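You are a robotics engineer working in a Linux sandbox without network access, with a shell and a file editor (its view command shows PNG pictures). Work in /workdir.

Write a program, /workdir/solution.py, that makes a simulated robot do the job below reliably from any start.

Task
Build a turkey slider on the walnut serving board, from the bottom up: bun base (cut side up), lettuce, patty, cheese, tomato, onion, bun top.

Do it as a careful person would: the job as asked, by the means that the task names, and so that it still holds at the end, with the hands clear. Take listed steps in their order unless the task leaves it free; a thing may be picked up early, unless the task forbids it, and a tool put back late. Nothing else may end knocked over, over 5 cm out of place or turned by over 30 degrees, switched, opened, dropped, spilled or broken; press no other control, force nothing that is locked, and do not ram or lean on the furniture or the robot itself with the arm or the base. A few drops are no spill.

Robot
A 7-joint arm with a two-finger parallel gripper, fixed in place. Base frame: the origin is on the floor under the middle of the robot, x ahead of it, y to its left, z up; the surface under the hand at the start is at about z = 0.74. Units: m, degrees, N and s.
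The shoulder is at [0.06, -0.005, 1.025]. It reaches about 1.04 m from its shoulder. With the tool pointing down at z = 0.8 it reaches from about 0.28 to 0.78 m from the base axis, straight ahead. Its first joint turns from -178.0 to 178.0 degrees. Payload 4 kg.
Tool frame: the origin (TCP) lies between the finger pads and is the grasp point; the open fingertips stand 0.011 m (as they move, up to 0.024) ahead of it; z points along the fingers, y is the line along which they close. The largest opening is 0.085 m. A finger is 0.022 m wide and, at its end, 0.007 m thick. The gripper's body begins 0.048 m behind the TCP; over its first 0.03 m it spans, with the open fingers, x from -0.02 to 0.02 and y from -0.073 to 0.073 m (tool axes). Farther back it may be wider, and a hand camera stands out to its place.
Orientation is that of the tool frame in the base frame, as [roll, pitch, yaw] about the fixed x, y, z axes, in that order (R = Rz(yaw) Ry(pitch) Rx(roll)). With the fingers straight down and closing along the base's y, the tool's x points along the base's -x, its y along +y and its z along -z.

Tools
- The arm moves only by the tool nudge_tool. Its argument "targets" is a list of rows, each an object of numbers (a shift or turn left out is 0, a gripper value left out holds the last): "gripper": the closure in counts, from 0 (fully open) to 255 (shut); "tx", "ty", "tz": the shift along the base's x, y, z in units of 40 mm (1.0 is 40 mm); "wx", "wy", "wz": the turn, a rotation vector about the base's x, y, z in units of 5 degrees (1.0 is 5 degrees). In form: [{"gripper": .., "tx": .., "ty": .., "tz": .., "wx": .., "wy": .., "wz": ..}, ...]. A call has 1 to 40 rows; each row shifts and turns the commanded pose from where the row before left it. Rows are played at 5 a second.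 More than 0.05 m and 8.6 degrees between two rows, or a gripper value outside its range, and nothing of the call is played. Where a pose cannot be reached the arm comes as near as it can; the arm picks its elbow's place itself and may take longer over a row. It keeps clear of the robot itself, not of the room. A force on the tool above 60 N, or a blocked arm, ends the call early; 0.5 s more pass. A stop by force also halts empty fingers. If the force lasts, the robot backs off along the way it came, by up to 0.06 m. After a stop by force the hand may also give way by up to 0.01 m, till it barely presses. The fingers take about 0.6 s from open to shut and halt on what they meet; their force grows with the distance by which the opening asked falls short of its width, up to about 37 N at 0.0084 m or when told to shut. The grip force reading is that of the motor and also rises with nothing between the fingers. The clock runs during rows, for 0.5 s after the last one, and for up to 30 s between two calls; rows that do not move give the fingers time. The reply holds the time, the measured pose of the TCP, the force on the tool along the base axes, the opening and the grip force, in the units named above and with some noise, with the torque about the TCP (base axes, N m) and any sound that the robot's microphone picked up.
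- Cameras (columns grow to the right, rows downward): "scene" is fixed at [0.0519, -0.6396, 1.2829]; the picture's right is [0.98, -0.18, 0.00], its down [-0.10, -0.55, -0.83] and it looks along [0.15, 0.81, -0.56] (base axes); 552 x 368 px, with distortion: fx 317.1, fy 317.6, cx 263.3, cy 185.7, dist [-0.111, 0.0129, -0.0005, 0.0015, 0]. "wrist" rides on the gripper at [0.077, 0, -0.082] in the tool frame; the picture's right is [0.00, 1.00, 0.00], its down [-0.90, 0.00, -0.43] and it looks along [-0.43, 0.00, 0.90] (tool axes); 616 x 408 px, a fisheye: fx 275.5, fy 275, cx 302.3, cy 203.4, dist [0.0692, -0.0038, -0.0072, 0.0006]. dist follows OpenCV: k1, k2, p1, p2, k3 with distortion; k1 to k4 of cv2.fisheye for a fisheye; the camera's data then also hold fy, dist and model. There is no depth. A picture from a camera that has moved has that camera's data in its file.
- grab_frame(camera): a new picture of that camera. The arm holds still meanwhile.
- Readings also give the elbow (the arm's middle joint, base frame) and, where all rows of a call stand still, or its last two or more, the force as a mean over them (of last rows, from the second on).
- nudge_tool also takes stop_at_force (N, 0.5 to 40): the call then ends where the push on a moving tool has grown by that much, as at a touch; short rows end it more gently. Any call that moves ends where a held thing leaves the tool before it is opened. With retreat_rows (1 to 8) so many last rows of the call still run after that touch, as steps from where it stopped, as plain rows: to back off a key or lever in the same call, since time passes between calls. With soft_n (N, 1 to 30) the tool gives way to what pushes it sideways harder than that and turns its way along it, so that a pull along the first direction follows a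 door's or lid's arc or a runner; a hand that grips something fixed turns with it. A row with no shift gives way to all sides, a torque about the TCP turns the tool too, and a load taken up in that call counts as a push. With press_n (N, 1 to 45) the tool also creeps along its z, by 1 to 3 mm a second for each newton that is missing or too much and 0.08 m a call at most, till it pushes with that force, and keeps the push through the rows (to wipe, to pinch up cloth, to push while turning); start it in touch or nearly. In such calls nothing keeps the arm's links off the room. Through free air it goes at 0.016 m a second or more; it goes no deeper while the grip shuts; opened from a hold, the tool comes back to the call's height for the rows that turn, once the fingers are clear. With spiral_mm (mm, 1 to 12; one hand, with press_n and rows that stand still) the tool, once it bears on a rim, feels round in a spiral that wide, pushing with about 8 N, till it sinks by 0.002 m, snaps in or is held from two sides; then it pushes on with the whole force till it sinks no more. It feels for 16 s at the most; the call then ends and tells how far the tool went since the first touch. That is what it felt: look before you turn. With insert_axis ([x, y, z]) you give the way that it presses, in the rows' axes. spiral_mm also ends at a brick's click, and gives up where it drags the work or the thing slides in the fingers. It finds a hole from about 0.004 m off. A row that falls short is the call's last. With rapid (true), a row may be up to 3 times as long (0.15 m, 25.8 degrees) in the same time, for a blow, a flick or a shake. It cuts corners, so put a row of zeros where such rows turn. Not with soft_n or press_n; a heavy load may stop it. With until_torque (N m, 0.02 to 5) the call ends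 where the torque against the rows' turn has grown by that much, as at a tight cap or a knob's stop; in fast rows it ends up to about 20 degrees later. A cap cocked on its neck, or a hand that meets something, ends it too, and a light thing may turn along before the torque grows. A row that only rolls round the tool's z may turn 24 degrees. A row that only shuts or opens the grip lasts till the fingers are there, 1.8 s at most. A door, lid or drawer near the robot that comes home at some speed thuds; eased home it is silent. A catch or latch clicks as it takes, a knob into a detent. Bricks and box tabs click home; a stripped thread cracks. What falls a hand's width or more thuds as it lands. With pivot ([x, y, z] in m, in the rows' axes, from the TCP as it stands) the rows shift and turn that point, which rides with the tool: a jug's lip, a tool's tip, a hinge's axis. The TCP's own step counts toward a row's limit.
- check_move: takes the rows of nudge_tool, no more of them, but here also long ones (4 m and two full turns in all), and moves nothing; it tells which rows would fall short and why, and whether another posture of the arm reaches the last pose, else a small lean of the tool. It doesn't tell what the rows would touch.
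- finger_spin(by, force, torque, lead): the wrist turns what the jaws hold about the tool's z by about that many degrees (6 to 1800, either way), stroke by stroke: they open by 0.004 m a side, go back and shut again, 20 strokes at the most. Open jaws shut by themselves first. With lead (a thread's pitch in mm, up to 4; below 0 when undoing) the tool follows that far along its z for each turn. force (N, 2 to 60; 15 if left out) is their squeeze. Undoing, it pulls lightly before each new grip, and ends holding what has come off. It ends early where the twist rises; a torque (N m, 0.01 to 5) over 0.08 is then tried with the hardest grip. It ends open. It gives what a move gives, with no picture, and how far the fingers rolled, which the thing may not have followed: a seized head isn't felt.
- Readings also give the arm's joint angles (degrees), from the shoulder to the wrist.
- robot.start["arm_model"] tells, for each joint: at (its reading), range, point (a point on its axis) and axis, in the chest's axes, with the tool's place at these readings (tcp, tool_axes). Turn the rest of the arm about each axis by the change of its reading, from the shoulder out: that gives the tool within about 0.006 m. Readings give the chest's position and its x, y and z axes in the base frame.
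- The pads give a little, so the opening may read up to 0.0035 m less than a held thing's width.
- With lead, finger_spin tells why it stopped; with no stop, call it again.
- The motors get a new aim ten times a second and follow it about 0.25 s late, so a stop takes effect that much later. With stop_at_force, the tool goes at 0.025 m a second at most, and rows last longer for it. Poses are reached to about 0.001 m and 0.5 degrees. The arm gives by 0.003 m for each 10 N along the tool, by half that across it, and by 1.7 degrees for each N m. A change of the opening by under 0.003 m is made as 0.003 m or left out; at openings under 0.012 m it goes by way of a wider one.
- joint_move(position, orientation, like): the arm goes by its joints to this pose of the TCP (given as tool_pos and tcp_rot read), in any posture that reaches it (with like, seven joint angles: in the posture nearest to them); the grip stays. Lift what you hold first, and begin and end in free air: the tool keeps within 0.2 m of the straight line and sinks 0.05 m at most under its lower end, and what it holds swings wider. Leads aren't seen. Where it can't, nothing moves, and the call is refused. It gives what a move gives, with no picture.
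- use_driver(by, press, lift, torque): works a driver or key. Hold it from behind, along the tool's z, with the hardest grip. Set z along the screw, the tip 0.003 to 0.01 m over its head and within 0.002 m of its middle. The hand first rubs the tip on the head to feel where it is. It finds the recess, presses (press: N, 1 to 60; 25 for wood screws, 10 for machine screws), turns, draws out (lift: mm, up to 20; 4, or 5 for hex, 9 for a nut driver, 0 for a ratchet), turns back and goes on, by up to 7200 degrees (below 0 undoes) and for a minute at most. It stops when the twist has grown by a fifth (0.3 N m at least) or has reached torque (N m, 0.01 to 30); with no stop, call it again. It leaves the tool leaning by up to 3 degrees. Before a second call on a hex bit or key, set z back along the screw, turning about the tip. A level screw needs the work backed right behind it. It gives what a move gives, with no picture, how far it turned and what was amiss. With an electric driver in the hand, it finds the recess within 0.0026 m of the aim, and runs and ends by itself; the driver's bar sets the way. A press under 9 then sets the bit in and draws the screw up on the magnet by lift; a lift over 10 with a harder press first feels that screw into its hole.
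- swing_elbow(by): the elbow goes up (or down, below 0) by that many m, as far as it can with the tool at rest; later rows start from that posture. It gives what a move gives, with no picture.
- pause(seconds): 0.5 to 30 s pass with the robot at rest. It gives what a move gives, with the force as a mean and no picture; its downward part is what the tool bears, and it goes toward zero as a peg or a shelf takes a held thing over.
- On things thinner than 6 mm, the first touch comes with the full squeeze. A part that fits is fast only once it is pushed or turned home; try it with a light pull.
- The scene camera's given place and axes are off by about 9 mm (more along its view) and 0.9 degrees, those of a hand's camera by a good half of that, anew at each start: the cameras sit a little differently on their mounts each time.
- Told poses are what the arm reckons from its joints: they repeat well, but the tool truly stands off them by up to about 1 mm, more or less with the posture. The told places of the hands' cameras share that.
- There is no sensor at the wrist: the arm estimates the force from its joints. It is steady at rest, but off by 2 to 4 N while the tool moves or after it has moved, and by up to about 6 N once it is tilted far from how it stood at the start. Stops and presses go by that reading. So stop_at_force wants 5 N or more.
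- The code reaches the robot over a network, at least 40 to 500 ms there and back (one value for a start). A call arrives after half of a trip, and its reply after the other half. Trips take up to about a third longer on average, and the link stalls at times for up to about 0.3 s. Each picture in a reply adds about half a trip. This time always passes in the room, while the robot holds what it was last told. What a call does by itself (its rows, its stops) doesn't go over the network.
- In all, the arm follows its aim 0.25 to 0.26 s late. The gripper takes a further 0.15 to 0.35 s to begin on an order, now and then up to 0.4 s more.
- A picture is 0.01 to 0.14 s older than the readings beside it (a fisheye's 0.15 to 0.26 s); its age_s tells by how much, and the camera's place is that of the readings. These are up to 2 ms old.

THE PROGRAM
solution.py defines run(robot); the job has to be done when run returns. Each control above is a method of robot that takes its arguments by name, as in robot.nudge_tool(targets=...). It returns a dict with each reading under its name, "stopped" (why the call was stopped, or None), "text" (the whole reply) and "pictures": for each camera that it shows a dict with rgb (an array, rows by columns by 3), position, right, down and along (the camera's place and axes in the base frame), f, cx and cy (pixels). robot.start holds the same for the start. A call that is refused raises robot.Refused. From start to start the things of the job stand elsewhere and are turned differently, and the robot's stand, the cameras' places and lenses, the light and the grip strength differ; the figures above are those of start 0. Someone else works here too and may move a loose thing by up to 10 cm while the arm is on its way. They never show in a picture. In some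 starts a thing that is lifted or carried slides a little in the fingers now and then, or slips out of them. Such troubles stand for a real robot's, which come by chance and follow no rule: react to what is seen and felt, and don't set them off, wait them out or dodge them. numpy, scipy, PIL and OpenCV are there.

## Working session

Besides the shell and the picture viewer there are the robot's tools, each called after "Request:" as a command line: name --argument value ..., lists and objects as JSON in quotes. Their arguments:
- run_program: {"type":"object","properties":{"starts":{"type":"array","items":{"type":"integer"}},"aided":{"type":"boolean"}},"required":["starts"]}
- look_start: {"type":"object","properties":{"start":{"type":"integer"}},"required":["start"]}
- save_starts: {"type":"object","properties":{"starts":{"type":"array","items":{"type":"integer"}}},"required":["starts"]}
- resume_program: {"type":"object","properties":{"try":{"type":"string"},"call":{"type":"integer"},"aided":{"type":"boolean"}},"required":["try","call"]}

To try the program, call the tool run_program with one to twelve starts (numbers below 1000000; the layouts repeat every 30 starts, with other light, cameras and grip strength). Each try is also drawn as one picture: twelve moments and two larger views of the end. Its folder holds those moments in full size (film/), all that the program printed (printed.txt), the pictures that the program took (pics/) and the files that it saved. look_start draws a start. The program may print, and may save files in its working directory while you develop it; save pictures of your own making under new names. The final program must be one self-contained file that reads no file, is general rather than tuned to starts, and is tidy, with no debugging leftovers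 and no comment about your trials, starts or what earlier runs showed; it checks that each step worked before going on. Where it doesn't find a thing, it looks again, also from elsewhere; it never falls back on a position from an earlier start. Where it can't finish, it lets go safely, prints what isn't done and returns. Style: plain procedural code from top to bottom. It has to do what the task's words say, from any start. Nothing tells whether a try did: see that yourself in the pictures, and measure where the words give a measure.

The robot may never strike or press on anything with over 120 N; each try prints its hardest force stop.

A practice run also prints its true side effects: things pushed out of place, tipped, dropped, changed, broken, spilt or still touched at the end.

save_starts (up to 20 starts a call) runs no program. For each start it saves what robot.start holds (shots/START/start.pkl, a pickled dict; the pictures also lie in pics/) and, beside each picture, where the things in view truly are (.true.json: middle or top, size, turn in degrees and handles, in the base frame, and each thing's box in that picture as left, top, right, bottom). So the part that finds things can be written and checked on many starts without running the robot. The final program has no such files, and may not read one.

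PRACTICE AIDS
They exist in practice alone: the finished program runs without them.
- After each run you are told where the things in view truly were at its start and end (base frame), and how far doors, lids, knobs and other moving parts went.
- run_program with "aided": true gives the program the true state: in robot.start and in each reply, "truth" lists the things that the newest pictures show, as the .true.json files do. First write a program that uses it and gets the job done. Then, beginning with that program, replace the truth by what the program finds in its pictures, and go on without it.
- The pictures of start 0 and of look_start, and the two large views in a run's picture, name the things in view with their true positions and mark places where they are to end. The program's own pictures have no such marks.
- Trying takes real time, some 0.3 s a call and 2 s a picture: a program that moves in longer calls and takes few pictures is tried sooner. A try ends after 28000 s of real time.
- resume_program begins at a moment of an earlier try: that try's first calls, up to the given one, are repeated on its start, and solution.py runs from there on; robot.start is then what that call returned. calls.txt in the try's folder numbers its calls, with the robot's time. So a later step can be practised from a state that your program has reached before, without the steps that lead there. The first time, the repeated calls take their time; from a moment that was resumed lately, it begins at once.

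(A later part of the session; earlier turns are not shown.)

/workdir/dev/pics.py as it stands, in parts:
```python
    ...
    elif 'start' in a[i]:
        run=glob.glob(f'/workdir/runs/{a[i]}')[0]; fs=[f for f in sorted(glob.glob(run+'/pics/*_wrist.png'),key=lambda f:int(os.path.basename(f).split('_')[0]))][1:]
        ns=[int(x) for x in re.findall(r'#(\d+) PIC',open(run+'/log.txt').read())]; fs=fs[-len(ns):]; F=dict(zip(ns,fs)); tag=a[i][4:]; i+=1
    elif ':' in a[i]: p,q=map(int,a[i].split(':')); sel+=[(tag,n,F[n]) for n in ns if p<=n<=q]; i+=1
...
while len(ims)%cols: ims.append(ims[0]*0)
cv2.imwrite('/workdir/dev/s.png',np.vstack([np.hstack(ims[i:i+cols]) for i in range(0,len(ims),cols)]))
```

Request:
run_program --starts '[0,4,10,12,16,25]' --aided true

```text
start 0: the program ran to its end; ended at 376 s after 200 calls; force stops 0; side effects: none; picture: runs/015_start0/film.png
truly, at the start (base frame, m): bun base middle [0.744, 0.311, 0.755]; lettuce leaf middle [0.585, 0.346, 0.75], its own corners [[0.564, 0.378, 0.751], [0.556, 0.323, 0.751], [0.605, 0.315, 0.751], [0.616, 0.369, 0.751]], 100% lying open; fried turkey patty middle [0.672, -0.065, 0.752]; cheese slice middle [0.503, -0.232, 0.75], its own corners [[0.476, -0.206, 0.75], [0.477, -0.26, 0.75], [0.531, -0.259, 0.75], [0.53, -0.204, 0.75]], 100% lying open; tomato slice middle [0.375, 0.223, 0.745]; red onion slice middle [0.671, 0.024, 0.744]; bun top middle [0.666, -0.274, 0.757]; walnut serving board middle [0.479, 0.06, 0.748], turned -12.0 degrees; prep board middle [0.559, -0.189, 0.744], turned -97.0 degrees
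truly, at the end (base frame, m): bun base middle [0.479, 0.06, 0.765]; lettuce leaf middle [0.479, 0.06, 0.774], its own corners [[0.45, 0.085, 0.775], [0.456, 0.03, 0.777], [0.506, 0.035, 0.775], [0.502, 0.09, 0.776]], 100% lying open; fried turkey patty middle [0.479, 0.059, 0.781]; cheese slice middle [0.482, 0.072, 0.79], its own corners [[0.456, 0.047, 0.792], [0.509, 0.047, 0.79], [0.508, 0.096, 0.782], [0.454, 0.097, 0.789]], 95% lying open; tomato slice middle [0.479, 0.061, 0.799]; red onion slice middle [0.671, 0.024, 0.744]; bun top middle [0.666, -0.274, 0.757]; walnut serving board middle [0.479, 0.06, 0.748], turned -12.0 degrees; prep board middle [0.63, 0.296, 0.744], turned -90.0 degrees; prep board middle [0.559, -0.189, 0.744], turned -97.0 degrees
Not done (too many attempts have failed). Missing from the slider: onion, bun top.

start 4: the program ran to its end; ended at 277 s after 157 calls; force stops 0; side effects: none; picture: runs/015_start4/film.png
truly, at the start (base frame, m): bun base middle [0.374, 0.338, 0.749]; lettuce leaf middle [0.589, 0.563, 0.75], its own corners [[0.565, 0.593, 0.751], [0.563, 0.537, 0.751], [0.612, 0.534, 0.751], [0.617, 0.59, 0.751]], 100% lying open; fried turkey patty middle [0.725, 0.06, 0.747]; cheese slice middle [0.453, -0.04, 0.75], its own corners [[0.425, -0.014, 0.75], [0.427, -0.067, 0.75], [0.481, -0.067, 0.75], [0.48, -0.012, 0.75]], 100% lying open; tomato slice middle [0.604, 0.459, 0.753]; red onion slice middle [0.699, 0.178, 0.744]; bun top middle [0.585, -0.129, 0.759]; walnut serving board middle [0.515, 0.231, 0.748], turned 179.0 degrees; prep board middle [0.508, 0.004, 0.744], turned -97.0 degrees
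truly, at the end (base frame, m): bun base middle [0.514, 0.231, 0.765]; lettuce leaf middle [0.522, 0.227, 0.776], its own corners [[0.526, 0.264, 0.778], [0.491, 0.227, 0.779], [0.515, 0.192, 0.778], [0.558, 0.227, 0.78]], 100% lying open; fried turkey patty middle [0.519, 0.23, 0.783]; cheese slice middle [0.453, -0.04, 0.75], its own corners [[0.425, -0.014, 0.75], [0.427, -0.067, 0.75], [0.481, -0.067, 0.75], [0.48, -0.012, 0.75]], 100% lying open; tomato slice middle [0.604, 0.459, 0.754]; red onion slice middle [0.699, 0.178, 0.744]; bun top middle [0.585, -0.129, 0.759]; walnut serving board middle [0.515, 0.231, 0.748], turned 179.0 degrees; prep board middle [0.508, 0.004, 0.744], turned -97.0 degrees
Not done (too many attempts have failed). Missing from the slider: cheese, tomato, onion, bun top.

start 10: the program ran to its end; ended at 544 s after 266 calls; force stops 0; side effects: none; picture: runs/015_start10/film.png
truly, at the start (base frame, m): bun base middle [0.387, 0.222, 0.749]; lettuce leaf middle [0.547, 0.376, 0.75], its own corners [[0.532, 0.411, 0.751], [0.514, 0.358, 0.751], [0.562, 0.342, 0.751], [0.581, 0.394, 0.751]], 100% lying open; fried turkey patty middle [0.363, -0.174, 0.747]; cheese slice middle [0.501, -0.248, 0.75], its own corners [[0.472, -0.223, 0.75], [0.476, -0.277, 0.75], [0.53, -0.273, 0.75], [0.526, -0.218, 0.75]], 100% lying open; tomato slice middle [0.658, 0.216, 0.753]; red onion slice middle [0.741, -0.31, 0.744]; bun top middle [0.689, 0.071, 0.752]; walnut serving board middle [0.505, 0.063, 0.748], turned -39.0 degrees; prep board middle [0.584, 0.319, 0.744], turned -99.0 degrees
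truly, at the end (base frame, m): bun base middle [0.47, 0.108, 0.765]; lettuce leaf middle [0.468, 0.111, 0.775], its own corners [[0.487, 0.143, 0.78], [0.435, 0.125, 0.778], [0.451, 0.079, 0.777], [0.503, 0.096, 0.776]], 100% lying open; fried turkey patty middle [0.47, 0.109, 0.781]; cheese slice middle [0.47, 0.109, 0.792], its own corners [[0.437, 0.127, 0.793], [0.451, 0.078, 0.793], [0.503, 0.092, 0.795], [0.49, 0.141, 0.793]], 100% lying open; tomato slice middle [0.469, 0.11, 0.8]; red onion slice middle [0.741, -0.31, 0.744]; bun top middle [0.689, 0.071, 0.752]; walnut serving board middle [0.469, 0.109, 0.748], turned -39.0 degrees; prep board middle [0.553, -0.201, 0.744], turned -93.0 degrees
Not done (too many attempts have failed). Missing from the slider: onion, bun top.

start 12: the program ran to its end; ended at 368 s after 189 calls; force stops 0; side effects: none; picture: runs/015_start12/film.png
truly, at the start (base frame, m): bun base middle [0.65, 0.119, 0.758]; lettuce leaf middle [0.597, 0.26, 0.75], its own corners [[0.585, 0.297, 0.751], [0.563, 0.246, 0.751], [0.608, 0.225, 0.751], [0.632, 0.275, 0.751]], 100% lying open; fried turkey patty middle [0.423, -0.196, 0.752]; cheese slice middle [0.52, -0.343, 0.75], its own corners [[0.486, -0.326, 0.75], [0.503, -0.377, 0.75], [0.554, -0.361, 0.75], [0.538, -0.309, 0.75]], 100% lying open; tomato slice middle [0.568, 0.189, 0.753]; red onion slice middle [0.591, -0.215, 0.753]; bun top middle [0.871, -0.323, 0.752]; walnut serving board middle [0.678, -0.056, 0.748], turned -7.0 degrees; prep board middle [0.628, 0.201, 0.744], turned -104.0 degrees
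truly, at the end (base frame, m): bun base middle [0.675, -0.057, 0.765]; lettuce leaf middle [0.673, -0.045, 0.775], its own corners [[0.702, -0.022, 0.781], [0.646, -0.022, 0.779], [0.646, -0.069, 0.775], [0.702, -0.07, 0.775]], 100% lying open; fried turkey patty middle [0.676, -0.054, 0.781]; cheese slice middle [0.676, -0.053, 0.791], its own corners [[0.646, -0.073, 0.787], [0.698, -0.083, 0.79], [0.707, -0.032, 0.788], [0.653, -0.024, 0.789]], 100% lying open; tomato slice middle [0.677, -0.056, 0.8]; red onion slice middle [0.591, -0.215, 0.753]; bun top middle [0.871, -0.323, 0.752]; walnut serving board middle [0.678, -0.056, 0.748], turned -7.0 degrees; prep board middle [0.561, -0.286, 0.744], turned -80.0 degrees; prep board middle [0.628, 0.201, 0.744], turned -104.0 degrees
Not done (too many attempts have failed). Missing from the slider: onion, bun top.

start 16: the program ran to its end; ended at 377 s after 185 calls; force stops 0; side effects: none; picture: runs/015_start16/film.png
truly, at the start (base frame, m): bun base middle [0.466, 0.428, 0.749]; lettuce leaf middle [0.615, 0.559, 0.75], its own corners [[0.599, 0.594, 0.751], [0.583, 0.54, 0.751], [0.63, 0.525, 0.751], [0.648, 0.577, 0.751]], 100% lying open; fried turkey patty middle [0.462, 0.303, 0.747]; cheese slice middle [0.521, -0.055, 0.75], its own corners [[0.493, -0.029, 0.75], [0.495, -0.083, 0.75], [0.549, -0.082, 0.75], [0.548, -0.027, 0.75]], 100% lying open; tomato slice middle [0.643, 0.411, 0.753]; red onion slice middle [0.488, 0.022, 0.753]; bun top middle [0.779, 0.029, 0.752]; walnut serving board middle [0.613, 0.236, 0.748], turned 101.0 degrees; prep board middle [0.576, -0.011, 0.744], turned -97.0 degrees
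truly, at the end (base frame, m): bun base middle [0.613, 0.236, 0.765]; lettuce leaf middle [0.614, 0.232, 0.775], its own corners [[0.636, 0.262, 0.776], [0.582, 0.25, 0.777], [0.592, 0.204, 0.78], [0.646, 0.212, 0.778]], 100% lying open; fried turkey patty middle [0.612, 0.235, 0.782]; cheese slice middle [0.521, -0.055, 0.75], its own corners [[0.493, -0.029, 0.75], [0.495, -0.083, 0.75], [0.549, -0.082, 0.75], [0.548, -0.027, 0.75]], 100% lying open; tomato slice middle [0.643, 0.411, 0.754]; red onion slice middle [0.488, 0.022, 0.753]; bun top middle [0.479, 0.259, 0.752]; walnut serving board middle [0.613, 0.236, 0.748], turned 101.0 degrees; prep board middle [0.576, -0.011, 0.744], turned -97.0 degrees
Not done (the lettuce or the walnut board is not to be found). Missing from the slider: lettuce, patty, cheese, tomato, onion, bun top.

start 25: the program ran to its end; ended at 363 s after 189 calls; force stops 0; side effects: none; picture: runs/015_start25/film.png
truly, at the start (base frame, m): bun base middle [0.47, 0.023, 0.749]; lettuce leaf middle [0.535, 0.364, 0.75], its own corners [[0.512, 0.395, 0.751], [0.507, 0.339, 0.751], [0.556, 0.333, 0.751], [0.564, 0.389, 0.751]], 100% lying open; fried turkey patty middle [0.511, -0.146, 0.756]; cheese slice middle [0.526, -0.274, 0.75], its own corners [[0.494, -0.254, 0.75], [0.506, -0.306, 0.75], [0.559, -0.294, 0.75], [0.547, -0.241, 0.75]], 100% lying open; tomato slice middle [0.666, 0.422, 0.753]; red onion slice middle [0.603, -0.125, 0.753]; bun top middle [0.741, -0.184, 0.752]; walnut serving board middle [0.676, 0.058, 0.748], turned -77.0 degrees; prep board middle [0.572, -0.22, 0.744], turned -85.0 degrees
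truly, at the end (base frame, m): bun base middle [0.675, 0.059, 0.765]; lettuce leaf middle [0.675, 0.059, 0.774], its own corners [[0.646, 0.084, 0.775], [0.654, 0.029, 0.777], [0.703, 0.035, 0.774], [0.697, 0.09, 0.776]], 100% lying open; fried turkey patty middle [0.676, 0.059, 0.781]; cheese slice middle [0.673, 0.059, 0.791], its own corners [[0.643, 0.08, 0.787], [0.651, 0.031, 0.788], [0.703, 0.037, 0.79], [0.697, 0.089, 0.793]], 100% lying open; tomato slice middle [0.676, 0.061, 0.8]; red onion slice middle [0.603, -0.125, 0.753]; bun top middle [0.741, -0.184, 0.752]; walnut serving board middle [0.676, 0.058, 0.748], turned -77.0 degrees; prep board middle [0.572, -0.22, 0.744], turned -85.0 degrees; prep board middle [0.583, 0.316, 0.744], turned -87.0 degrees
Not done (too many attempts have failed). Missing from the slider: onion, bun top.
```

```bash
cd /workdir; cat > dev/lg.sh <<'E'
#!/bin/bash
# condensed log: lg.sh run [pattern]
grep -E "measure|still_held|stack_is_there|lies_in|plan_grasp|> survey|> set_aside|REFUSED|Trace|Error|STOP.*(limit|left|block|short)|${2:-@@@}" /workdir/runs/$1/log.txt | sed -e 's/normal:\[0.0, 0.0, 1.0\]//; s/normal:\[0.0, 0.0, -1.0\]//; s/centre://g; s/^ *//; s/, /,/g; s/-> //; s/^= //' | cut -c1-200
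E
chmod +x dev/lg.sh; dev/lg.sh 015_start25 | head -64
```

```text
> survey
measure bun base True {[0.4708,0.023,0.7485] } TRUE [0.47,0.023,0.749] top 0.757 
lies_in_place bun base False 
plan_grasp bun base (3.895 0) 
measure bun base True {[0.4708,0.0229,0.7485] } TRUE [0.47,0.023,0.749] top 0.757 
still_held True {name:bun base pitch:0  [0.0,0.0,0.0137] seen:[0.0037,0.001,0.0001] q:0.4545 cover:0.8954} TRUE [0.47,0.023,0.785] top 0.795  TRUEOFF [-0.0006,0.0002,0.0031]
still_held True {name:bun base pitch:0  [0.0,0.0,0.0137] seen:[0.0039,0.0016,0.0002] q:0.5625 cover:0.8846} TRUE [0.618,0.053,0.795] top 0.805  TRUEOFF [-0.0007,-0.0004,0.0034]
stack_is_there True 
measure bun base True {[0.676,0.0594,0.7645] } TRUE [0.675,0.059,0.765] top 0.773 
lies_in_place bun base True 
measure lettuce True {[0.5353,0.3638,0.7498]  yaw:85.6 share:1.358} TRUE [0.535,0.364,0.75] top 0.751 1.0
lies_in_place lettuce False 
plan_grasp lettuce (-4.399 0) 
measure lettuce True {[0.5352,0.3638,0.7498]  yaw:90 share:1.344} TRUE [0.535,0.364,0.75] top 0.751 1.0
still_held True {name:lettuce pitch:0  [0.0,0.0,0.0244]} TRUE [0.534,0.364,0.782] top 0.799 0.58 TRUEOFF [-0.0015,0.0002,0.0078]
still_held True {name:lettuce pitch:0  [0.0,0.0,0.0244]} TRUE [0.618,0.054,0.807] top 0.824 0.61 TRUEOFF [-0.0012,-0.0008,0.0076]
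stack_is_there True 
measure lettuce True {[0.675,0.0597,0.7737]  yaw:24.62 share:1.178} TRUE [0.675,0.059,0.776] top 0.783 0.98
lies_in_place lettuce True 
measure patty True {[0.5117,-0.1462,0.7565] } TRUE [0.511,-0.146,0.756] top 0.764 
lies_in_place patty False 
plan_grasp patty (-17.36 0) 
measure patty True {[0.5119,-0.1462,0.7565] } TRUE [0.511,-0.146,0.756] top 0.764 
still_held True {name:patty pitch:0  [0.0,0.0,0.0147] seen:[0.0014,-0.0005,0.0002] q:0.9487 cover:0.7593} TRUE [0.511,-0.146,0.795] top 0.803  TRUEOFF [-0.0008,-0.0001,0.0012]
still_held True {name:patty pitch:0  [0.0,0.0,0.0147] seen:[0.001,-0.0004,0.0002] q:0.8158 cover:0.8175} TRUE [0.619,0.053,0.815] top 0.823  TRUEOFF [-0.0004,-0.0,0.001]
stack_is_there True 
measure patty True {[0.6766,0.0598,0.782] } TRUE [0.676,0.06,0.782] top 0.789 
lies_in_place patty True 
measure cheese True {[0.5273,-0.2738,0.75]  yaw:13.39 share:0.9914} TRUE [0.526,-0.274,0.75] top 0.75 1.0
lies_in_place cheese False 
plan_grasp cheese (13.39 0) 
measure cheese True {[0.5276,-0.2735,0.75]  yaw:14.04 share:0.9516} TRUE [0.526,-0.274,0.75] top 0.75 1.0
still_held True {name:cheese pitch:0  [0.0,0.0,0.0247]} TRUE [0.526,-0.275,0.786] top 0.8 0.46 TRUEOFF [-0.0025,0.0015,0.0047]
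still_held True {name:cheese pitch:0  [0.0,0.0,0.0247]} TRUE [0.617,0.052,0.827] top 0.84 0.47 TRUEOFF [-0.0026,0.0014,0.0044]
stack_is_there True 
measure cheese True {[0.6743,0.0583,0.7905]  yaw:3.752 share:0.8773} TRUE [0.674,0.058,0.792] top 0.8 0.94
lies_in_place cheese True 
measure tomato True {[0.6676,0.4227,0.7535] } TRUE [0.667,0.423,0.753] top 0.758 
lies_in_place tomato False 
plan_grasp tomato (35.14 6) 
measure tomato True {[0.6674,0.4228,0.7535] } TRUE [0.667,0.423,0.753] top 0.758 
still_held True {name:tomato pitch:6 normal:[0.1045,0.0,-0.9945] [-0.0015,-0.0,0.0194] seen:[0.0018,0.0003,0.0004] q:1 cover:0.9811} TRUE [0.667,0.422,0.791] top 0.797  TRUEOFF [-0.001,0.0002,0.0019]
still_held True {name:tomato pitch:6 normal:[0.1045,0.0,-0.9945] [-0.0015,-0.0,0.0194] seen:[0.0019,0.0001,0.0004] q:0.975 cover:0.9689} TRUE [0.613,0.054,0.82] top 0.826  TRUEOFF [-0.0013,-0.0001,0.0
stack_is_there True 
measure tomato True {[0.6769,0.0609,0.7999] normal:[0.0405,0.0877,0.9953]} TRUE [0.676,0.061,0.8] top 0.806 
lies_in_place tomato True 
measure onion True {[0.6038,-0.1252,0.753] } TRUE [0.603,-0.125,0.753] top 0.757 
lies_in_place onion False 
plan_grasp onion None 
measure onion True {[0.6037,-0.1255,0.753] } TRUE [0.603,-0.125,0.753] top 0.757 
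lies_in_place onion False 
plan_grasp onion None 
measure onion True {[0.6036,-0.1251,0.753] } TRUE [0.603,-0.125,0.753] top 0.757 
lies_in_place onion False 
plan_grasp onion None 
measure onion True {[0.6037,-0.1256,0.753] } TRUE [0.603,-0.125,0.753] top 0.757 
lies_in_place onion False 
plan_grasp onion None 
measure onion True {[0.6038,-0.1253,0.753] } TRUE [0.603,-0.125,0.753] top 0.757 
lies_in_place onion False 
plan_grasp onion None 
measure onion True {[0.6037,-0.1258,0.753] } TRUE [0.603,-0.125,0.753] top 0.757 
lies_in_place onion False 
plan_grasp onion None 
```

```bash
cd /workdir; dev/lg.sh 015_start4 | sed -n 8,34p; echo; dev/lg.sh 015_start16 | sed -n 8,50p
```

```text
stack_is_there True 
measure bun base True {[0.5138,0.2308,0.7645] } TRUE [0.514,0.23,0.765] top 0.773 
lies_in_place bun base True 
measure lettuce True {[0.5888,0.5637,0.7498]  yaw:90 share:1.351} TRUE [0.589,0.563,0.75] top 0.751 1.0
lies_in_place lettuce False 
plan_grasp lettuce (90 15) 
measure lettuce True {[0.5892,0.5636,0.7498]  yaw:-0 share:1.324} TRUE [0.589,0.563,0.75] top 0.751 1.0
still_held True {name:lettuce pitch:15 normal:[0.2588,0.0,-0.9659] [-0.0007,-0.0,0.027]} TRUE [0.59,0.565,0.788] top 0.804 0.44 TRUEOFF [0.0001,0.0007,0.0023]
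still_held True {name:lettuce pitch:15 normal:[0.2588,0.0,-0.9659] [-0.0007,-0.0,0.027]} TRUE [0.453,0.2,0.814] top 0.83 0.44 TRUEOFF [-0.0006,-0.0006,0.0026]
stack_is_there True 
measure lettuce True {[0.5185,0.2287,0.7737]  yaw:49.97 share:1.032} TRUE [0.519,0.228,0.779] top 0.789 0.81
lies_in_place lettuce True 
measure patty True {[0.7249,0.0599,0.7475] } TRUE [0.725,0.06,0.747] top 0.755 
lies_in_place patty False 
plan_grasp patty (5.571 0) 
measure patty True {[0.7251,0.0601,0.7475] } TRUE [0.725,0.06,0.747] top 0.755 
still_held True {name:patty pitch:0  [0.0,0.0,0.0147] seen:[0.0012,-0.0006,0.0002] q:0.9211 cover:0.7803} TRUE [0.725,0.06,0.785] top 0.793  TRUEOFF [-0.0001,0.0004,0.0022]
still_held True {name:patty pitch:0  [0.0,0.0,0.0147] seen:[0.0016,-0.0005,0.0002] q:0.9487 cover:0.6325} TRUE [0.463,0.204,0.814] top 0.822  TRUEOFF [0.0002,0.0003,0.002]
stack_is_there True 
measure patty True {[0.5178,0.2327,0.7865] normal:[0.1046,-0.0545,0.993]} TRUE [0.519,0.23,0.783] top 0.793 
lies_in_place patty True 
measure cheese True {[0.4523,-0.0394,0.75]  yaw:90 share:0.9784} TRUE [0.453,-0.04,0.75] top 0.75 1.0
lies_in_place cheese False 
plan_grasp cheese None 
measure cheese True {[0.4525,-0.0392,0.75]  yaw:90 share:0.9792} TRUE [0.453,-0.04,0.75] top 0.75 1.0
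lies_in_place cheese False 
plan_grasp cheese None 

stack_is_there True 
measure bun base True {[0.6126,0.2361,0.7645] } TRUE [0.613,0.236,0.765] top 0.773 
lies_in_place bun base True 
measure lettuce True {[0.6158,0.5588,0.7498]  yaw:71.57 share:1.342} TRUE [0.615,0.559,0.75] top 0.751 1.0
lies_in_place lettuce False 
plan_grasp lettuce (71.57 15) 
measure lettuce True {[0.616,0.5587,0.7498]  yaw:71.57 share:1.326} TRUE [0.615,0.559,0.75] top 0.751 1.0
still_held True {name:lettuce pitch:15 normal:[0.2588,0.0,-0.9659] [-0.0007,-0.0,0.0271]} TRUE [0.617,0.558,0.787] top 0.804 0.48 TRUEOFF [-0.0008,0.0008,0.0023]
still_held True {name:lettuce pitch:15 normal:[0.2588,0.0,-0.9659] [-0.0007,-0.0,0.0271]} TRUE [0.551,0.209,0.814] top 0.831 0.45 TRUEOFF [-0.0006,-0.0,0.0027]
stack_is_there True 
measure lettuce True {[0.6135,0.2354,0.7737]  yaw:4.316 share:1.027} TRUE [0.614,0.236,0.778] top 0.791 0.8
lies_in_place lettuce True 
measure patty True {[0.4621,0.3026,0.7475] } TRUE [0.462,0.303,0.747] top 0.755 
lies_in_place patty False 
plan_grasp patty (37.42 0) 
measure patty True {[0.462,0.3029,0.7475] } TRUE [0.462,0.303,0.747] top 0.755 
still_held True {name:patty pitch:0  [0.0,0.0,0.0147] seen:[0.0007,0.0002,0.0003] q:1 cover:0.6343} TRUE [0.462,0.303,0.786] top 0.794  TRUEOFF [-0.0004,0.0007,0.0016]
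still_held True {name:patty pitch:0  [0.0,0.0,0.0147] seen:[0.0006,-0.0004,0.0002] q:0.8974 cover:0.5907} TRUE [0.56,0.212,0.815] top 0.823  TRUEOFF [-0.0004,-0.0003,0.0015]
stack_is_there True 
measure patty False {[0.6126,0.2361,0.782] } TRUE [0.612,0.235,0.782] top 0.789 
> survey
measure patty False {[0.558,0.278,0.7635] } TRUE [0.612,0.235,0.782] top 0.789 
> survey
measure patty True {[0.7802,0.0299,0.7487] normal:[0.1891,0.0708,0.9794]} TRUE [0.612,0.235,0.782] top 0.789 
lies_in_place patty False 
plan_grasp patty (2.741 15) 
measure patty True {[0.7806,0.0293,0.7485] normal:[0.2221,0.0191,0.9748]} TRUE [0.612,0.235,0.782] top 0.789 
still_held True {name:patty pitch:15 normal:[0.2588,-0.0,-0.9659] [-0.003,-0.0,0.0166] seen:[-0.0001,-0.0007,-0.0002] q:0.85 cover:0.9049} TRUE [0.612,0.235,0.782] top 0.789  TRUEOFF [-0.1594,-0.2128,
still_held True {name:patty pitch:15 normal:[0.2588,-0.0,-0.9659] [-0.003,-0.0,0.0166] seen:[0.0008,-0.0004,0.0001] q:1 cover:0.8773} TRUE [0.612,0.235,0.782] top 0.789  TRUEOFF [0.0607,0.0013,0.0426]
stack_is_there False 
> set_aside
still_held True {name:patty pitch:15 normal:[0.2588,-0.0,-0.9659] [-0.003,-0.0,0.0166] seen:[0.0008,-0.0003,0.0001] q:0.975 cover:0.8764} TRUE [0.612,0.235,0.782] top 0.789  TRUEOFF [0.0607,0.0013,0.0
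> survey
> survey
> survey
```

```bash
cd /workdir; for r in 0 10 12; do echo == $r; dev/lg.sh 015_start$r | grep -v "lies_in_place.*False\|plan_grasp.*None\|stack_is_there True\|measure onion" | sed -e 's/name://; s/cover.*} TRUE/TRUE/' | cut -c1-150 | awk '/^measure/{if(last==$2){last="";next}; last=$2} !/^measure/{if($1!="plan_grasp")last=""} {print}' | grep -v "^still_held True {\(bun base\|patty\|tomato\)" ; done | head -90
```

```text
== 0
> survey
measure bun base True {[0.7447,0.3114,0.7536] normal:[0.2648,0.0124,0.9642]} TRUE [0.744,0.311,0.755] top 0.769 
plan_grasp bun base (14.86 24) 
measure bun base True {[0.4798,0.0607,0.7645] } TRUE [0.479,0.06,0.765] top 0.773 
lies_in_place bun base True 
measure lettuce True {[0.5857,0.3465,0.7498]  yaw:81.03 share:1.35} TRUE [0.585,0.346,0.75] top 0.751 1.0
plan_grasp lettuce (-8.973 0) 
still_held True {lettuce pitch:0  [0.0,0.0,0.0244]} TRUE [0.586,0.346,0.783] top 0.798 0.61 TRUEOFF [-0.0004,0.0002,0.0069]
still_held True {lettuce pitch:0  [0.0,0.0,0.0244]} TRUE [0.424,0.052,0.809] top 0.823 0.63 TRUEOFF [-0.0006,0.0005,0.006]
measure lettuce True {[0.4783,0.0604,0.7737]  yaw:90 share:1.162} TRUE [0.478,0.06,0.776] top 0.783 0.97
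lies_in_place lettuce True 
measure patty True {[0.6726,-0.0645,0.7517] normal:[0.0674,0.1894,0.9796]} TRUE [0.672,-0.065,0.752] top 0.763 
plan_grasp patty (64.32 0) 
measure patty True {[0.4788,0.0597,0.782] } TRUE [0.479,0.059,0.782] top 0.789 
lies_in_place patty True 
measure cheese True {[0.5039,-0.2321,0.75]  yaw:90 share:0.9734} TRUE [0.503,-0.232,0.75] top 0.75 1.0
plan_grasp cheese (7.105e-15 0) 
#104 nudge t222 [0.5052,-0.2311,0.7967] [179.8,0.0,0.5] F [-0.1,1.8,-0.8] w 0.0085 2.1 e1.32 STOP stopped in row 9: the held thing left the tool; the 
still_held False {cheese pitch:0  [0.0,0.0,0.0247]} TRUE [0.502,-0.232,0.751] top 0.758 1.0 TRUEOFF [-0.0018,0.0007,0.0394]
measure cheese True {[0.5028,-0.2313,0.75]  yaw:4.086 share:0.9381} TRUE [0.502,-0.232,0.751] top 0.758 1.0
plan_grasp cheese (-85.91 0) 
still_held True {cheese pitch:0  [0.0,0.0,0.0247]} TRUE [0.503,-0.232,0.788] top 0.803 0.4 TRUEOFF [0.0,0.0,0.0018]
still_held True {cheese pitch:0  [0.0,0.0,0.0247]} TRUE [0.425,0.052,0.83] top 0.844 0.41 TRUEOFF [0.0006,0.0005,0.0012]
measure cheese True {[0.4833,0.0623,0.7905]  yaw:5.356 share:0.572} TRUE [0.482,0.069,0.792] top 0.803 0.83
lies_in_place cheese True 
measure tomato True {[0.3754,0.2238,0.7445] } TRUE [0.375,0.223,0.745] top 0.749 
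plan_grasp tomato (35.95 0) 
measure tomato True {[0.4789,0.0611,0.7985] normal:[0.0334,-0.222,0.9745]} TRUE [0.479,0.061,0.799] top 0.808 
lies_in_place tomato True 
== 10
> survey
> survey
measure bun base True {[0.387,0.2227,0.7485] } TRUE [0.387,0.222,0.749] top 0.757 
plan_grasp bun base (34.86 0) 
stack_is_there False 
> set_aside
> survey
> survey
> survey
measure bun base True {[0.4197,0.3401,0.7485] } TRUE [0.42,0.339,0.749] top 0.757 
plan_grasp bun base (63.81 0) 
measure bun base True {[0.4697,0.1098,0.7645] } TRUE [0.47,0.109,0.765] top 0.773 
lies_in_place bun base True 
measure lettuce True {[0.5469,0.3764,0.7498]  yaw:71.57 share:1.348} TRUE [0.547,0.376,0.75] top 0.751 1.0
plan_grasp lettuce (71.57 0) 
still_held True {lettuce pitch:0  [0.0,0.0,0.0247]} TRUE [0.547,0.375,0.787] top 0.804 0.45 TRUEOFF [-0.0015,0.0006,0.0022]
still_held True {lettuce pitch:0  [0.0,0.0,0.0247]} TRUE [0.414,0.095,0.812] top 0.83 0.42 TRUEOFF [-0.0016,0.0,0.0027]
measure lettuce True {[0.4678,0.1096,0.7737]  yaw:90 share:1.034} TRUE [0.469,0.11,0.777] top 0.789 0.82
lies_in_place lettuce True 
measure patty True {[0.3627,-0.1734,0.7475] } TRUE [0.363,-0.174,0.747] top 0.755 
plan_grasp patty (-29.08 0) 
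measure patty True {[0.47,0.1092,0.782] } TRUE [0.47,0.109,0.782] top 0.789 
lies_in_place patty True 
measure cheese True {[0.5011,-0.2476,0.75]  yaw:4.764 share:0.9632} TRUE [0.501,-0.248,0.75] top 0.75 1.0
plan_grasp cheese (4.764 0) 
still_held True {cheese pitch:0  [0.0,0.0,0.025]} TRUE [0.5,-0.248,0.787] top 0.802 0.41 TRUEOFF [-0.001,0.0001,0.0024]
still_held True {cheese pitch:0  [0.0,0.0,0.025]} TRUE [0.415,0.094,0.829] top 0.843 0.42 TRUEOFF [-0.0015,0.0002,0.0025]
measure cheese True {[0.4687,0.1086,0.7905]  yaw:19.03 share:0.8803} TRUE [0.469,0.109,0.792] top 0.801 0.92
lies_in_place cheese True 
measure tomato True {[0.6587,0.2169,0.7535] } TRUE [0.658,0.216,0.753] top 0.758 
plan_grasp tomato (20.34 0) 
measure tomato True {[0.469,0.1102,0.8] normal:[0.0006,-0.0094,1.0]} TRUE [0.469,0.11,0.8] top 0.805 
lies_in_place tomato True 
== 12
> survey
measure bun base True {[0.6503,0.117,0.7575] } TRUE [0.65,0.119,0.758] top 0.766 
plan_grasp bun base (11.68 0) 
measure bun base True {[0.6764,-0.0556,0.7645] } TRUE [0.676,-0.054,0.765] top 0.773 
lies_in_place bun base True 
measure lettuce True {[0.5977,0.2594,0.7498]  yaw:66.8 share:1.36} TRUE [0.597,0.26,0.75] top 0.751 1.0
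plan_grasp lettuce (66.8 0) 
still_held True {lettuce pitch:0  [0.0,0.0,0.0253]} TRUE [0.596,0.259,0.79] top 0.806 0.45 TRUEOFF [-0.0013,-0.001,0.0]
still_held True {lettuce pitch:0  [0.0,0.0,0.0253]} TRUE [0.619,-0.051,0.814] top 0.829 0.42 TRUEOFF [-0.0011,-0.0001,-0.0001]
measure lettuce True {[0.673,-0.0479,0.7737]  yaw:90 share:1.047} TRUE [0.674,-0.047,0.777] top 0.788 0.85
lies_in_place lettuce True 
measure patty True {[0.4228,-0.1978,0.7514] normal:[-0.1949,-0.0011,0.9808]} TRUE [0.423,-0.196,0.752] top 0.764 
plan_grasp patty (2.117 0) 
measure patty True {[0.6757,-0.0582,0.782] } TRUE [0.676,-0.054,0.782] top 0.789 
lies_in_place patty True 
measure cheese True {[0.5197,-0.3444,0.75]  yaw:18.43 share:0.9916} TRUE [0.52,-0.343,0.75] top 0.75 1.0
plan_grasp cheese (-71.57 0) 
still_held True {cheese pitch:0  [0.0,0.0,0.0254]} TRUE [0.523,-0.342,0.785] top 0.799 0.47 TRUEOFF [-0.0007,-0.0024,0.0053]
still_held True {cheese pitch:0  [0.0,0.0,0.0254]} TRUE [0.62,-0.05,0.826] top 0.84 0.44 TRUEOFF [-0.0001,-0.0011,0.0045]
measure cheese True {[0.6751,-0.054,0.7905]  yaw:80.54 share:0.9329} TRUE [0.676,-0.053,0.792] top 0.8 0.95
lies_in_place cheese True 
measure tomato True {[0.5693,0.1883,0.7535] } TRUE [0.568,0.189,0.754] top 0.758 
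plan_grasp tomato (20.78 0) 
measure tomato True {[0.6772,-0.0569,0.8008] normal:[0.0561,-0.1429,0.9881]} TRUE [0.677,-0.056,0.8] top 0.808 
lies_in_place tomato True 
```

```bash
cd /workdir; cat > dev/stackpics.py <<'E'
# crops round the stack in each verification view: stackpics.py run...
import sys,re,glob,os,cv2,numpy as np,pickle
rows=[]
for run in sys.argv[1:]:
    d='/workdir/runs/'+run; L=open(d+'/log.txt').read().split('\n')
    fs=sorted(glob.glob(d+'/pics/*_wrist.png'),key=lambda f:int(os.path.basename(f).split('_')[0]))[1:]
    ns=[int(x) for x in re.findall(r'#(\d+) PIC','\n'.join(L))]; F=dict(zip(ns,fs[-len(ns):]))
    ims=[]; after=False; last=None
    for l in L:
        if '< set_down' in l: after=True
        m=re.search(r'#(\d+) PIC',l)
        if m and after:
            n=int(m.group(1)); im=cv2.imread(F[n]); after=False
            pos=[x for x in L if re.search(r'#%d nudge'%(n-1),x)][0]; roll=float(re.findall(r'\[([-\d.]+),',pos)[1])
            cx=302+(-112 if roll>0 else 112); c=im[60:190,cx-65:cx+65]
            c=cv2.resize(c,None,fx=2,fy=2,interpolation=cv2.INTER_CUBIC); cv2.putText(c,f'{run[9:]} #{n}',(3,14),0,0.5,(0,255,255),1); ims.append(c)
    ims=(ims+[np.zeros((260,260,3),np.uint8)]*7)[:7] if len(ims)<=7 else ims[-7:]
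    rows.append(np.hstack(ims))
cv2.imwrite('/workdir/dev/s.png',np.vstack(rows))
E
timeout 100 python3 dev/stackpics.py 015_start0 015_start4 015_start10 015_start12 015_start16 015_start25
```

```text
(no output)
```

View /workdir/dev/s.png

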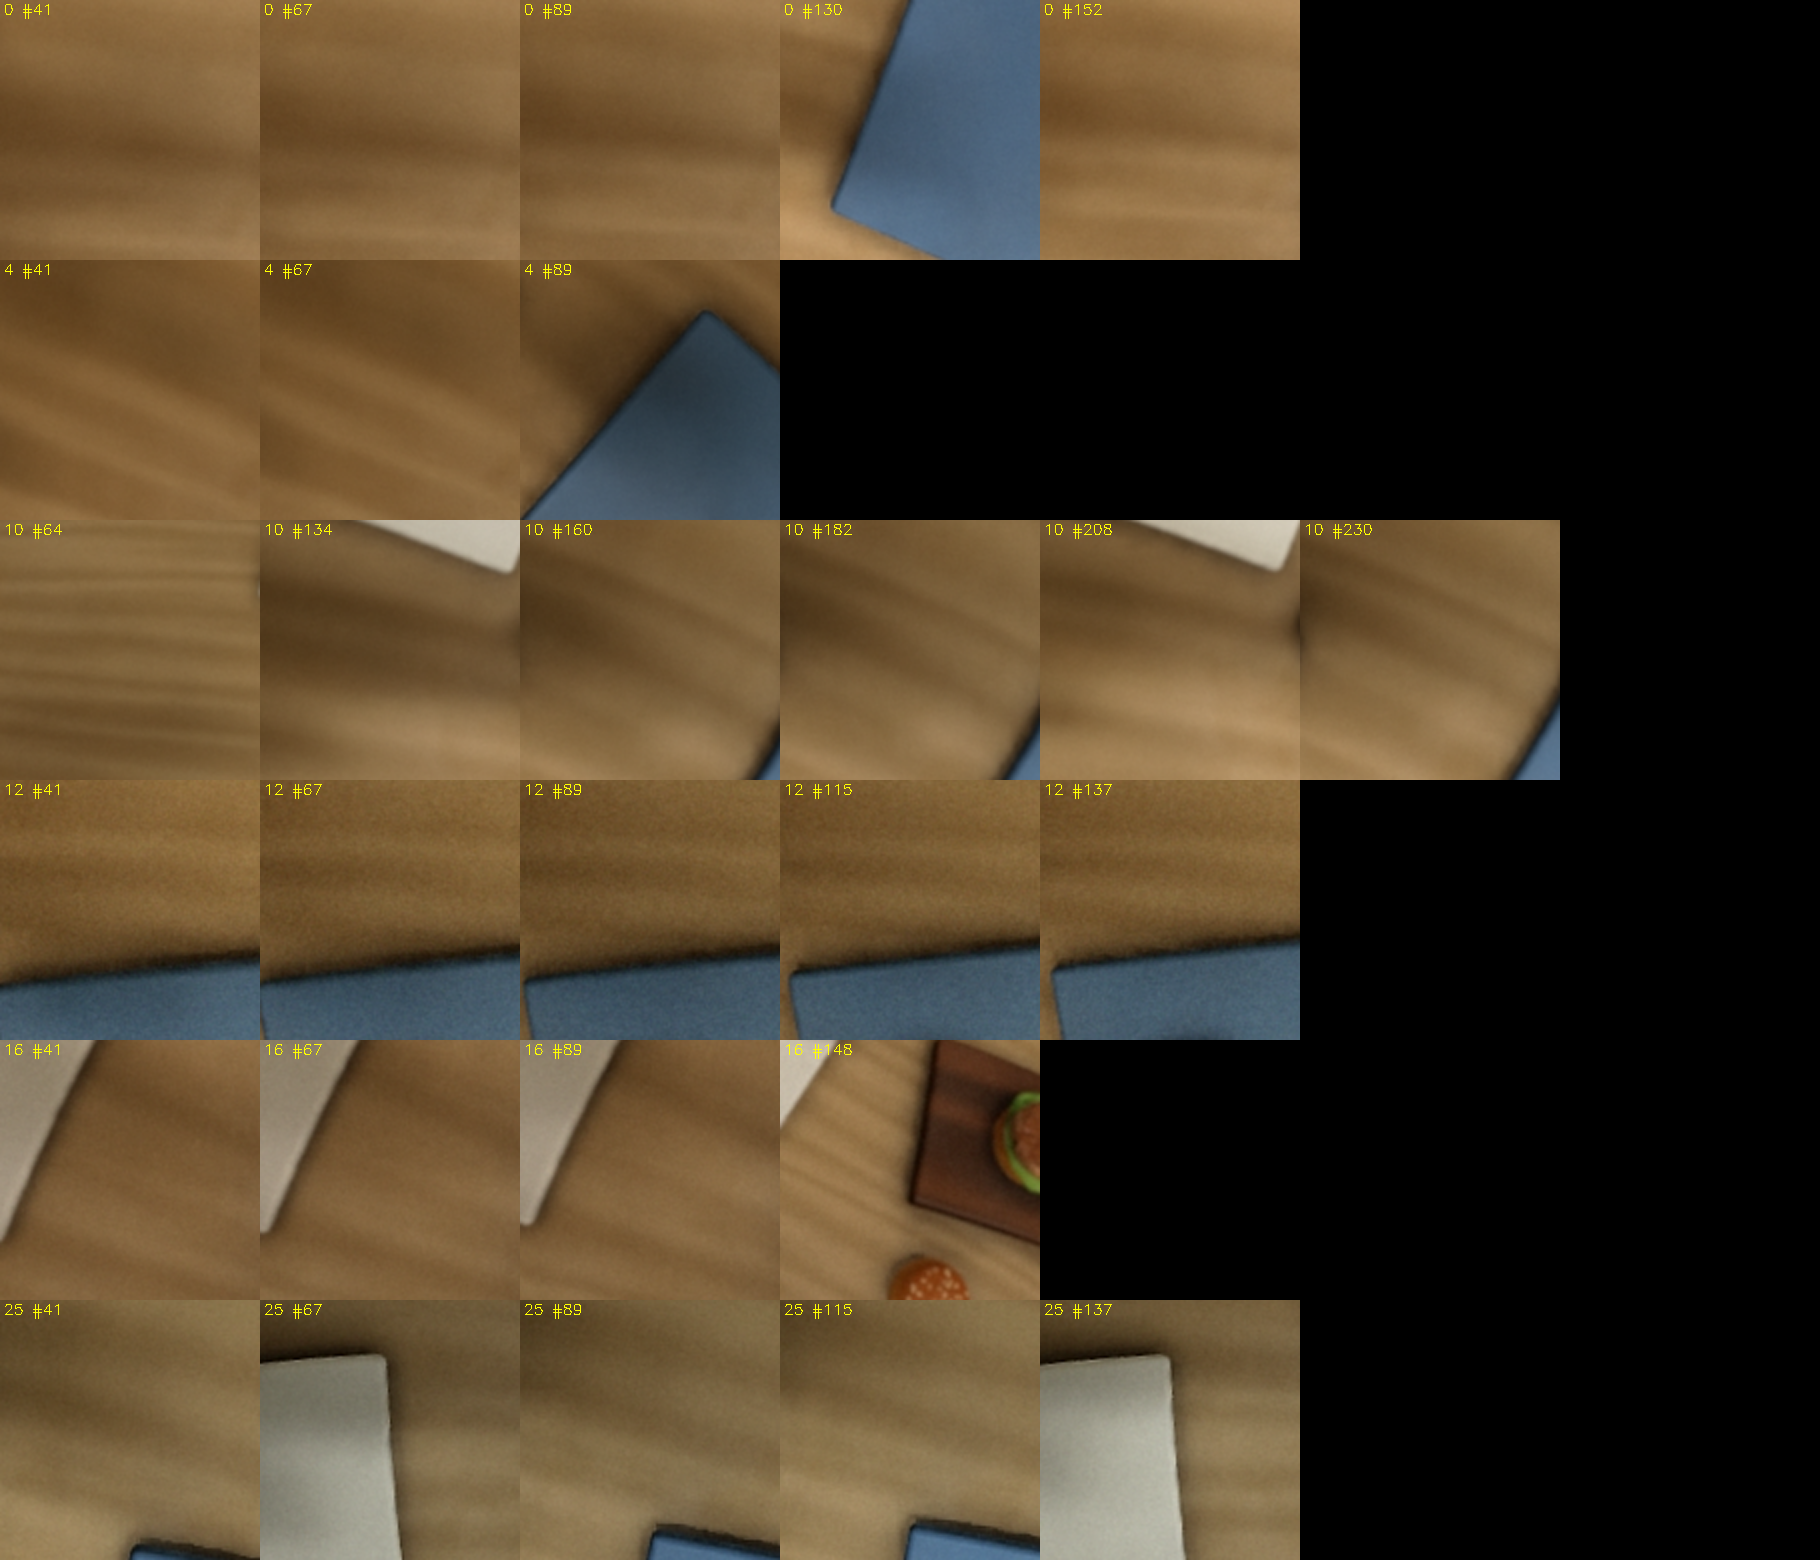

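```bash
cd /workdir; sed -i 's/(-112 if roll>0 else 112)/(108 if roll>0 else -108)/; s/c=im\[60:190,cx-65:cx+65\]/c=im[75:185,cx-55:cx+55]/; s/np.zeros((260,260,3)/np.zeros((220,220,3)/' dev/stackpics.py; timeout 100 python3 dev/stackpics.py 015_start0 015_start4 015_start10 015_start12 015_start16 015_start25
```

```text
(no output)
```

View /workdir/dev/s.png

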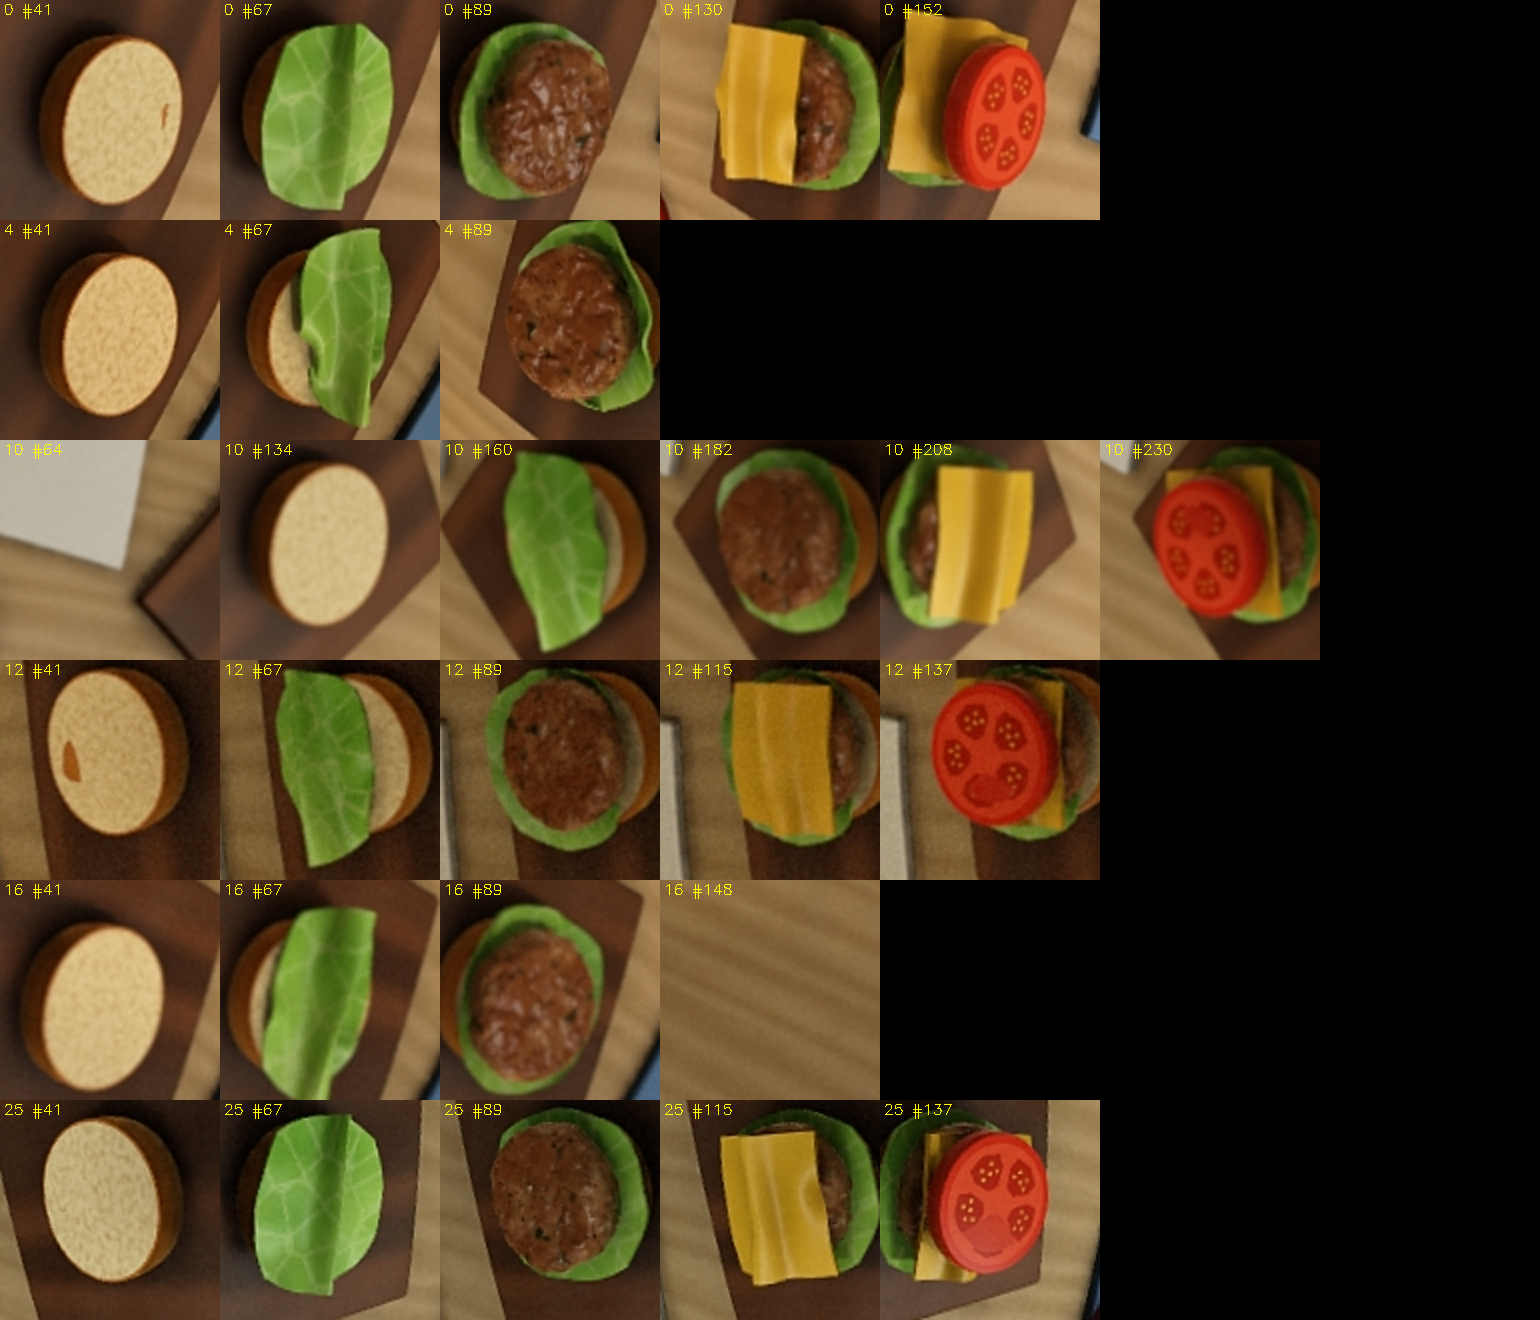

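```bash
cd /workdir; grep -n "PIC\|> deliver\|> examine\|> pick" runs/015_start12/log.txt | sed -n 14,36p | tr -d ' \n'; echo; for r in 008_start10 009_start10 010_start10 011_start10 012_start10; do echo "== $r"; grep -n -i -A14 "def place_sheet\|def lay\|def put" runs/$r/solution.py | head -24 | cut -c1-170; done | head -90; ls runs/012_start10
```

```text
63:>pickbunbase66:#27PIC74:#32PIC78:>deliver80:#34PIC93:>examinebunbase95:#41PIC97:#43PIC103:>examinelettuce105:#45PIC107:#47PIC113:>picklettuce122:#53PIC130:#58PIC133:>deliver135:#60PIC147:>examinelettuce149:#67PIC151:#69PIC157:>examinepatty159:#71PIC161:#73PIC167:>pickpatty
== 008_start10
== 009_start10
== 010_start10
== 011_start10
== 012_start10
calls.txt
film
film.png
log.txt
pics
printed.txt
solution.py
```

```bash
cd /workdir; timeout 100 python3 dev/pics.py 015_start12 23 34 41 43 60 015_start0 23 34 41 43 60 --crop 130 40 480 330 --c 5 --s 1; tail -45 runs/012_start10/solution.py | cut -c1-200; cat runs/012_start1*/printed.txt | cut -c1-200 | head -30
```

```text
def grip(robot,g,tag='',n=3,**kw):
    return note(robot.nudge_tool(targets=[{'gripper':g}]*n,**kw),tag)
def snap(robot,cam='wrist'):
    r=robot.grab_frame(camera=cam); note(r); return r['pictures'][cam]
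def tip(w): return 0.011+np.sqrt(0.0575**2-(0.037-(0.085-w)/2)**2)-0.044
def show(n):
    t=S['T'][n]; c=np.array(t['centre']); k=np.array(t.get('own_corners',t['corners']))
    print('     ',n,t['centre'],'top',t['top_z'],'open',t.get('lies_open'),'sides',np.round(np.linalg.norm(k-np.roll(k,1,0),axis=1)*1000),'z',k[:,2])
def cnt(w): return int(round(255*(1-w/0.085)))
def out(az=0,tilt=0):
    return Rot.from_euler('z',az,degrees=True)*Rot.from_euler('y',-tilt,degrees=True)*Rot.from_matrix(np.diag([1.,-1,-1]))
def home(robot):
    return note(robot.joint_move(position=[0.45,0,1.0],orientation=[180,0,0],like=[0,15,0,95,0,70,0]),'home')
def run(robot):
    f=open('log.txt','w'); 
    global print
    print=lambda *a: (f.write(' '.join(map(str,a))+'\n'),f.flush())
    note(robot.start,'start')
    key=round(robot.start['tool_pos'][1],2)
    wl,wc,crush={0.32:(0.005,0.007,1),0.07:(0.002,0.003,0),-0.09:(0.0,0.0,0)}[key]
    home(robot); snap(robot); snap(robot,'scene')
    def azi(c): return np.degrees(np.arctan2(c[1],c[0]-0.06))
    hi=0.85
    for name,H,w1 in (('lettuce leaf',0.0015,wl),('cheese slice',0.002,wc)):
        print('ITEM',name,w1)
        t=S['T'][name]; c=np.array(t['centre'])
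        k=np.array(t['own_corners']); e=k[1]-k[0]
        az=(np.degrees(np.arctan2(e[1],e[0]))+45)%90-45; R=out(az); w=0.029
        q=c[:2]+0.05*np.array([np.cos(np.radians(az)),np.sin(np.radians(az))])
        go(robot,[*q,hi],R,g=cnt(w)); go(robot,[*q,0.778],R,step=0.015)
        r=go(robot,[*q,0.765],R,step=0.0007,tag='touch',stop_at_force=5); z=r['tool_pos'][2]
        go(robot,[*q,z+0.012],R); go(robot,[*c[:2],z+0.012],R); go(robot,[*c[:2],z+0.005],R,tag='pre'); 
        d=(z+H-0.002-pose()[0][2])/0.04
        note(robot.nudge_tool(targets=[{'tz':d/4}]*4+[{'gripper':cnt(w1)}]+[{'tz':0.05}]*2+[{'tz':0.25}]*2),'pinch')
        for i in range(8): note(robot.pause(seconds=1),'wait')
        snap(robot); show(name)
        for i in range(3):
            go(robot,[c[0],c[1]+0.04,z+0.03],R,step=0.02,tag='mv');go(robot,[c[0],c[1],z+0.03],R,step=0.02,tag='mv')
        go(robot,[*c[:2],z+0.006],R,step=0.004); grip(robot,cnt(0.014),'open'); go(robot,[*c[:2],hi],R,step=0.01); snap(robot); show(name)
    if crush:
      for name,D,z in (('bun base',0.0592,0.74),('tomato slice',0.0514,0.749),('fried turkey patty',0.055,0.74)):
        c=np.array(S['T'][name]['centre']); R=out(azi(c)); p=np.array([c[0],c[1],z+0.003+0.024])
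        go(robot,p+[0,0,0.09],R,g=cnt(D+0.02)); go(robot,p,R,step=0.01); print(name)
        for d in (3,6,9,12,15,18,24,50): grip(robot,cnt(D-d/1000),f'd{d}')
        snap(robot); grip(robot,cnt(D+0.02)); go(robot,p+[0,0,0.06],R); robot.pause(seconds=3); snap(robot); show(name)
```

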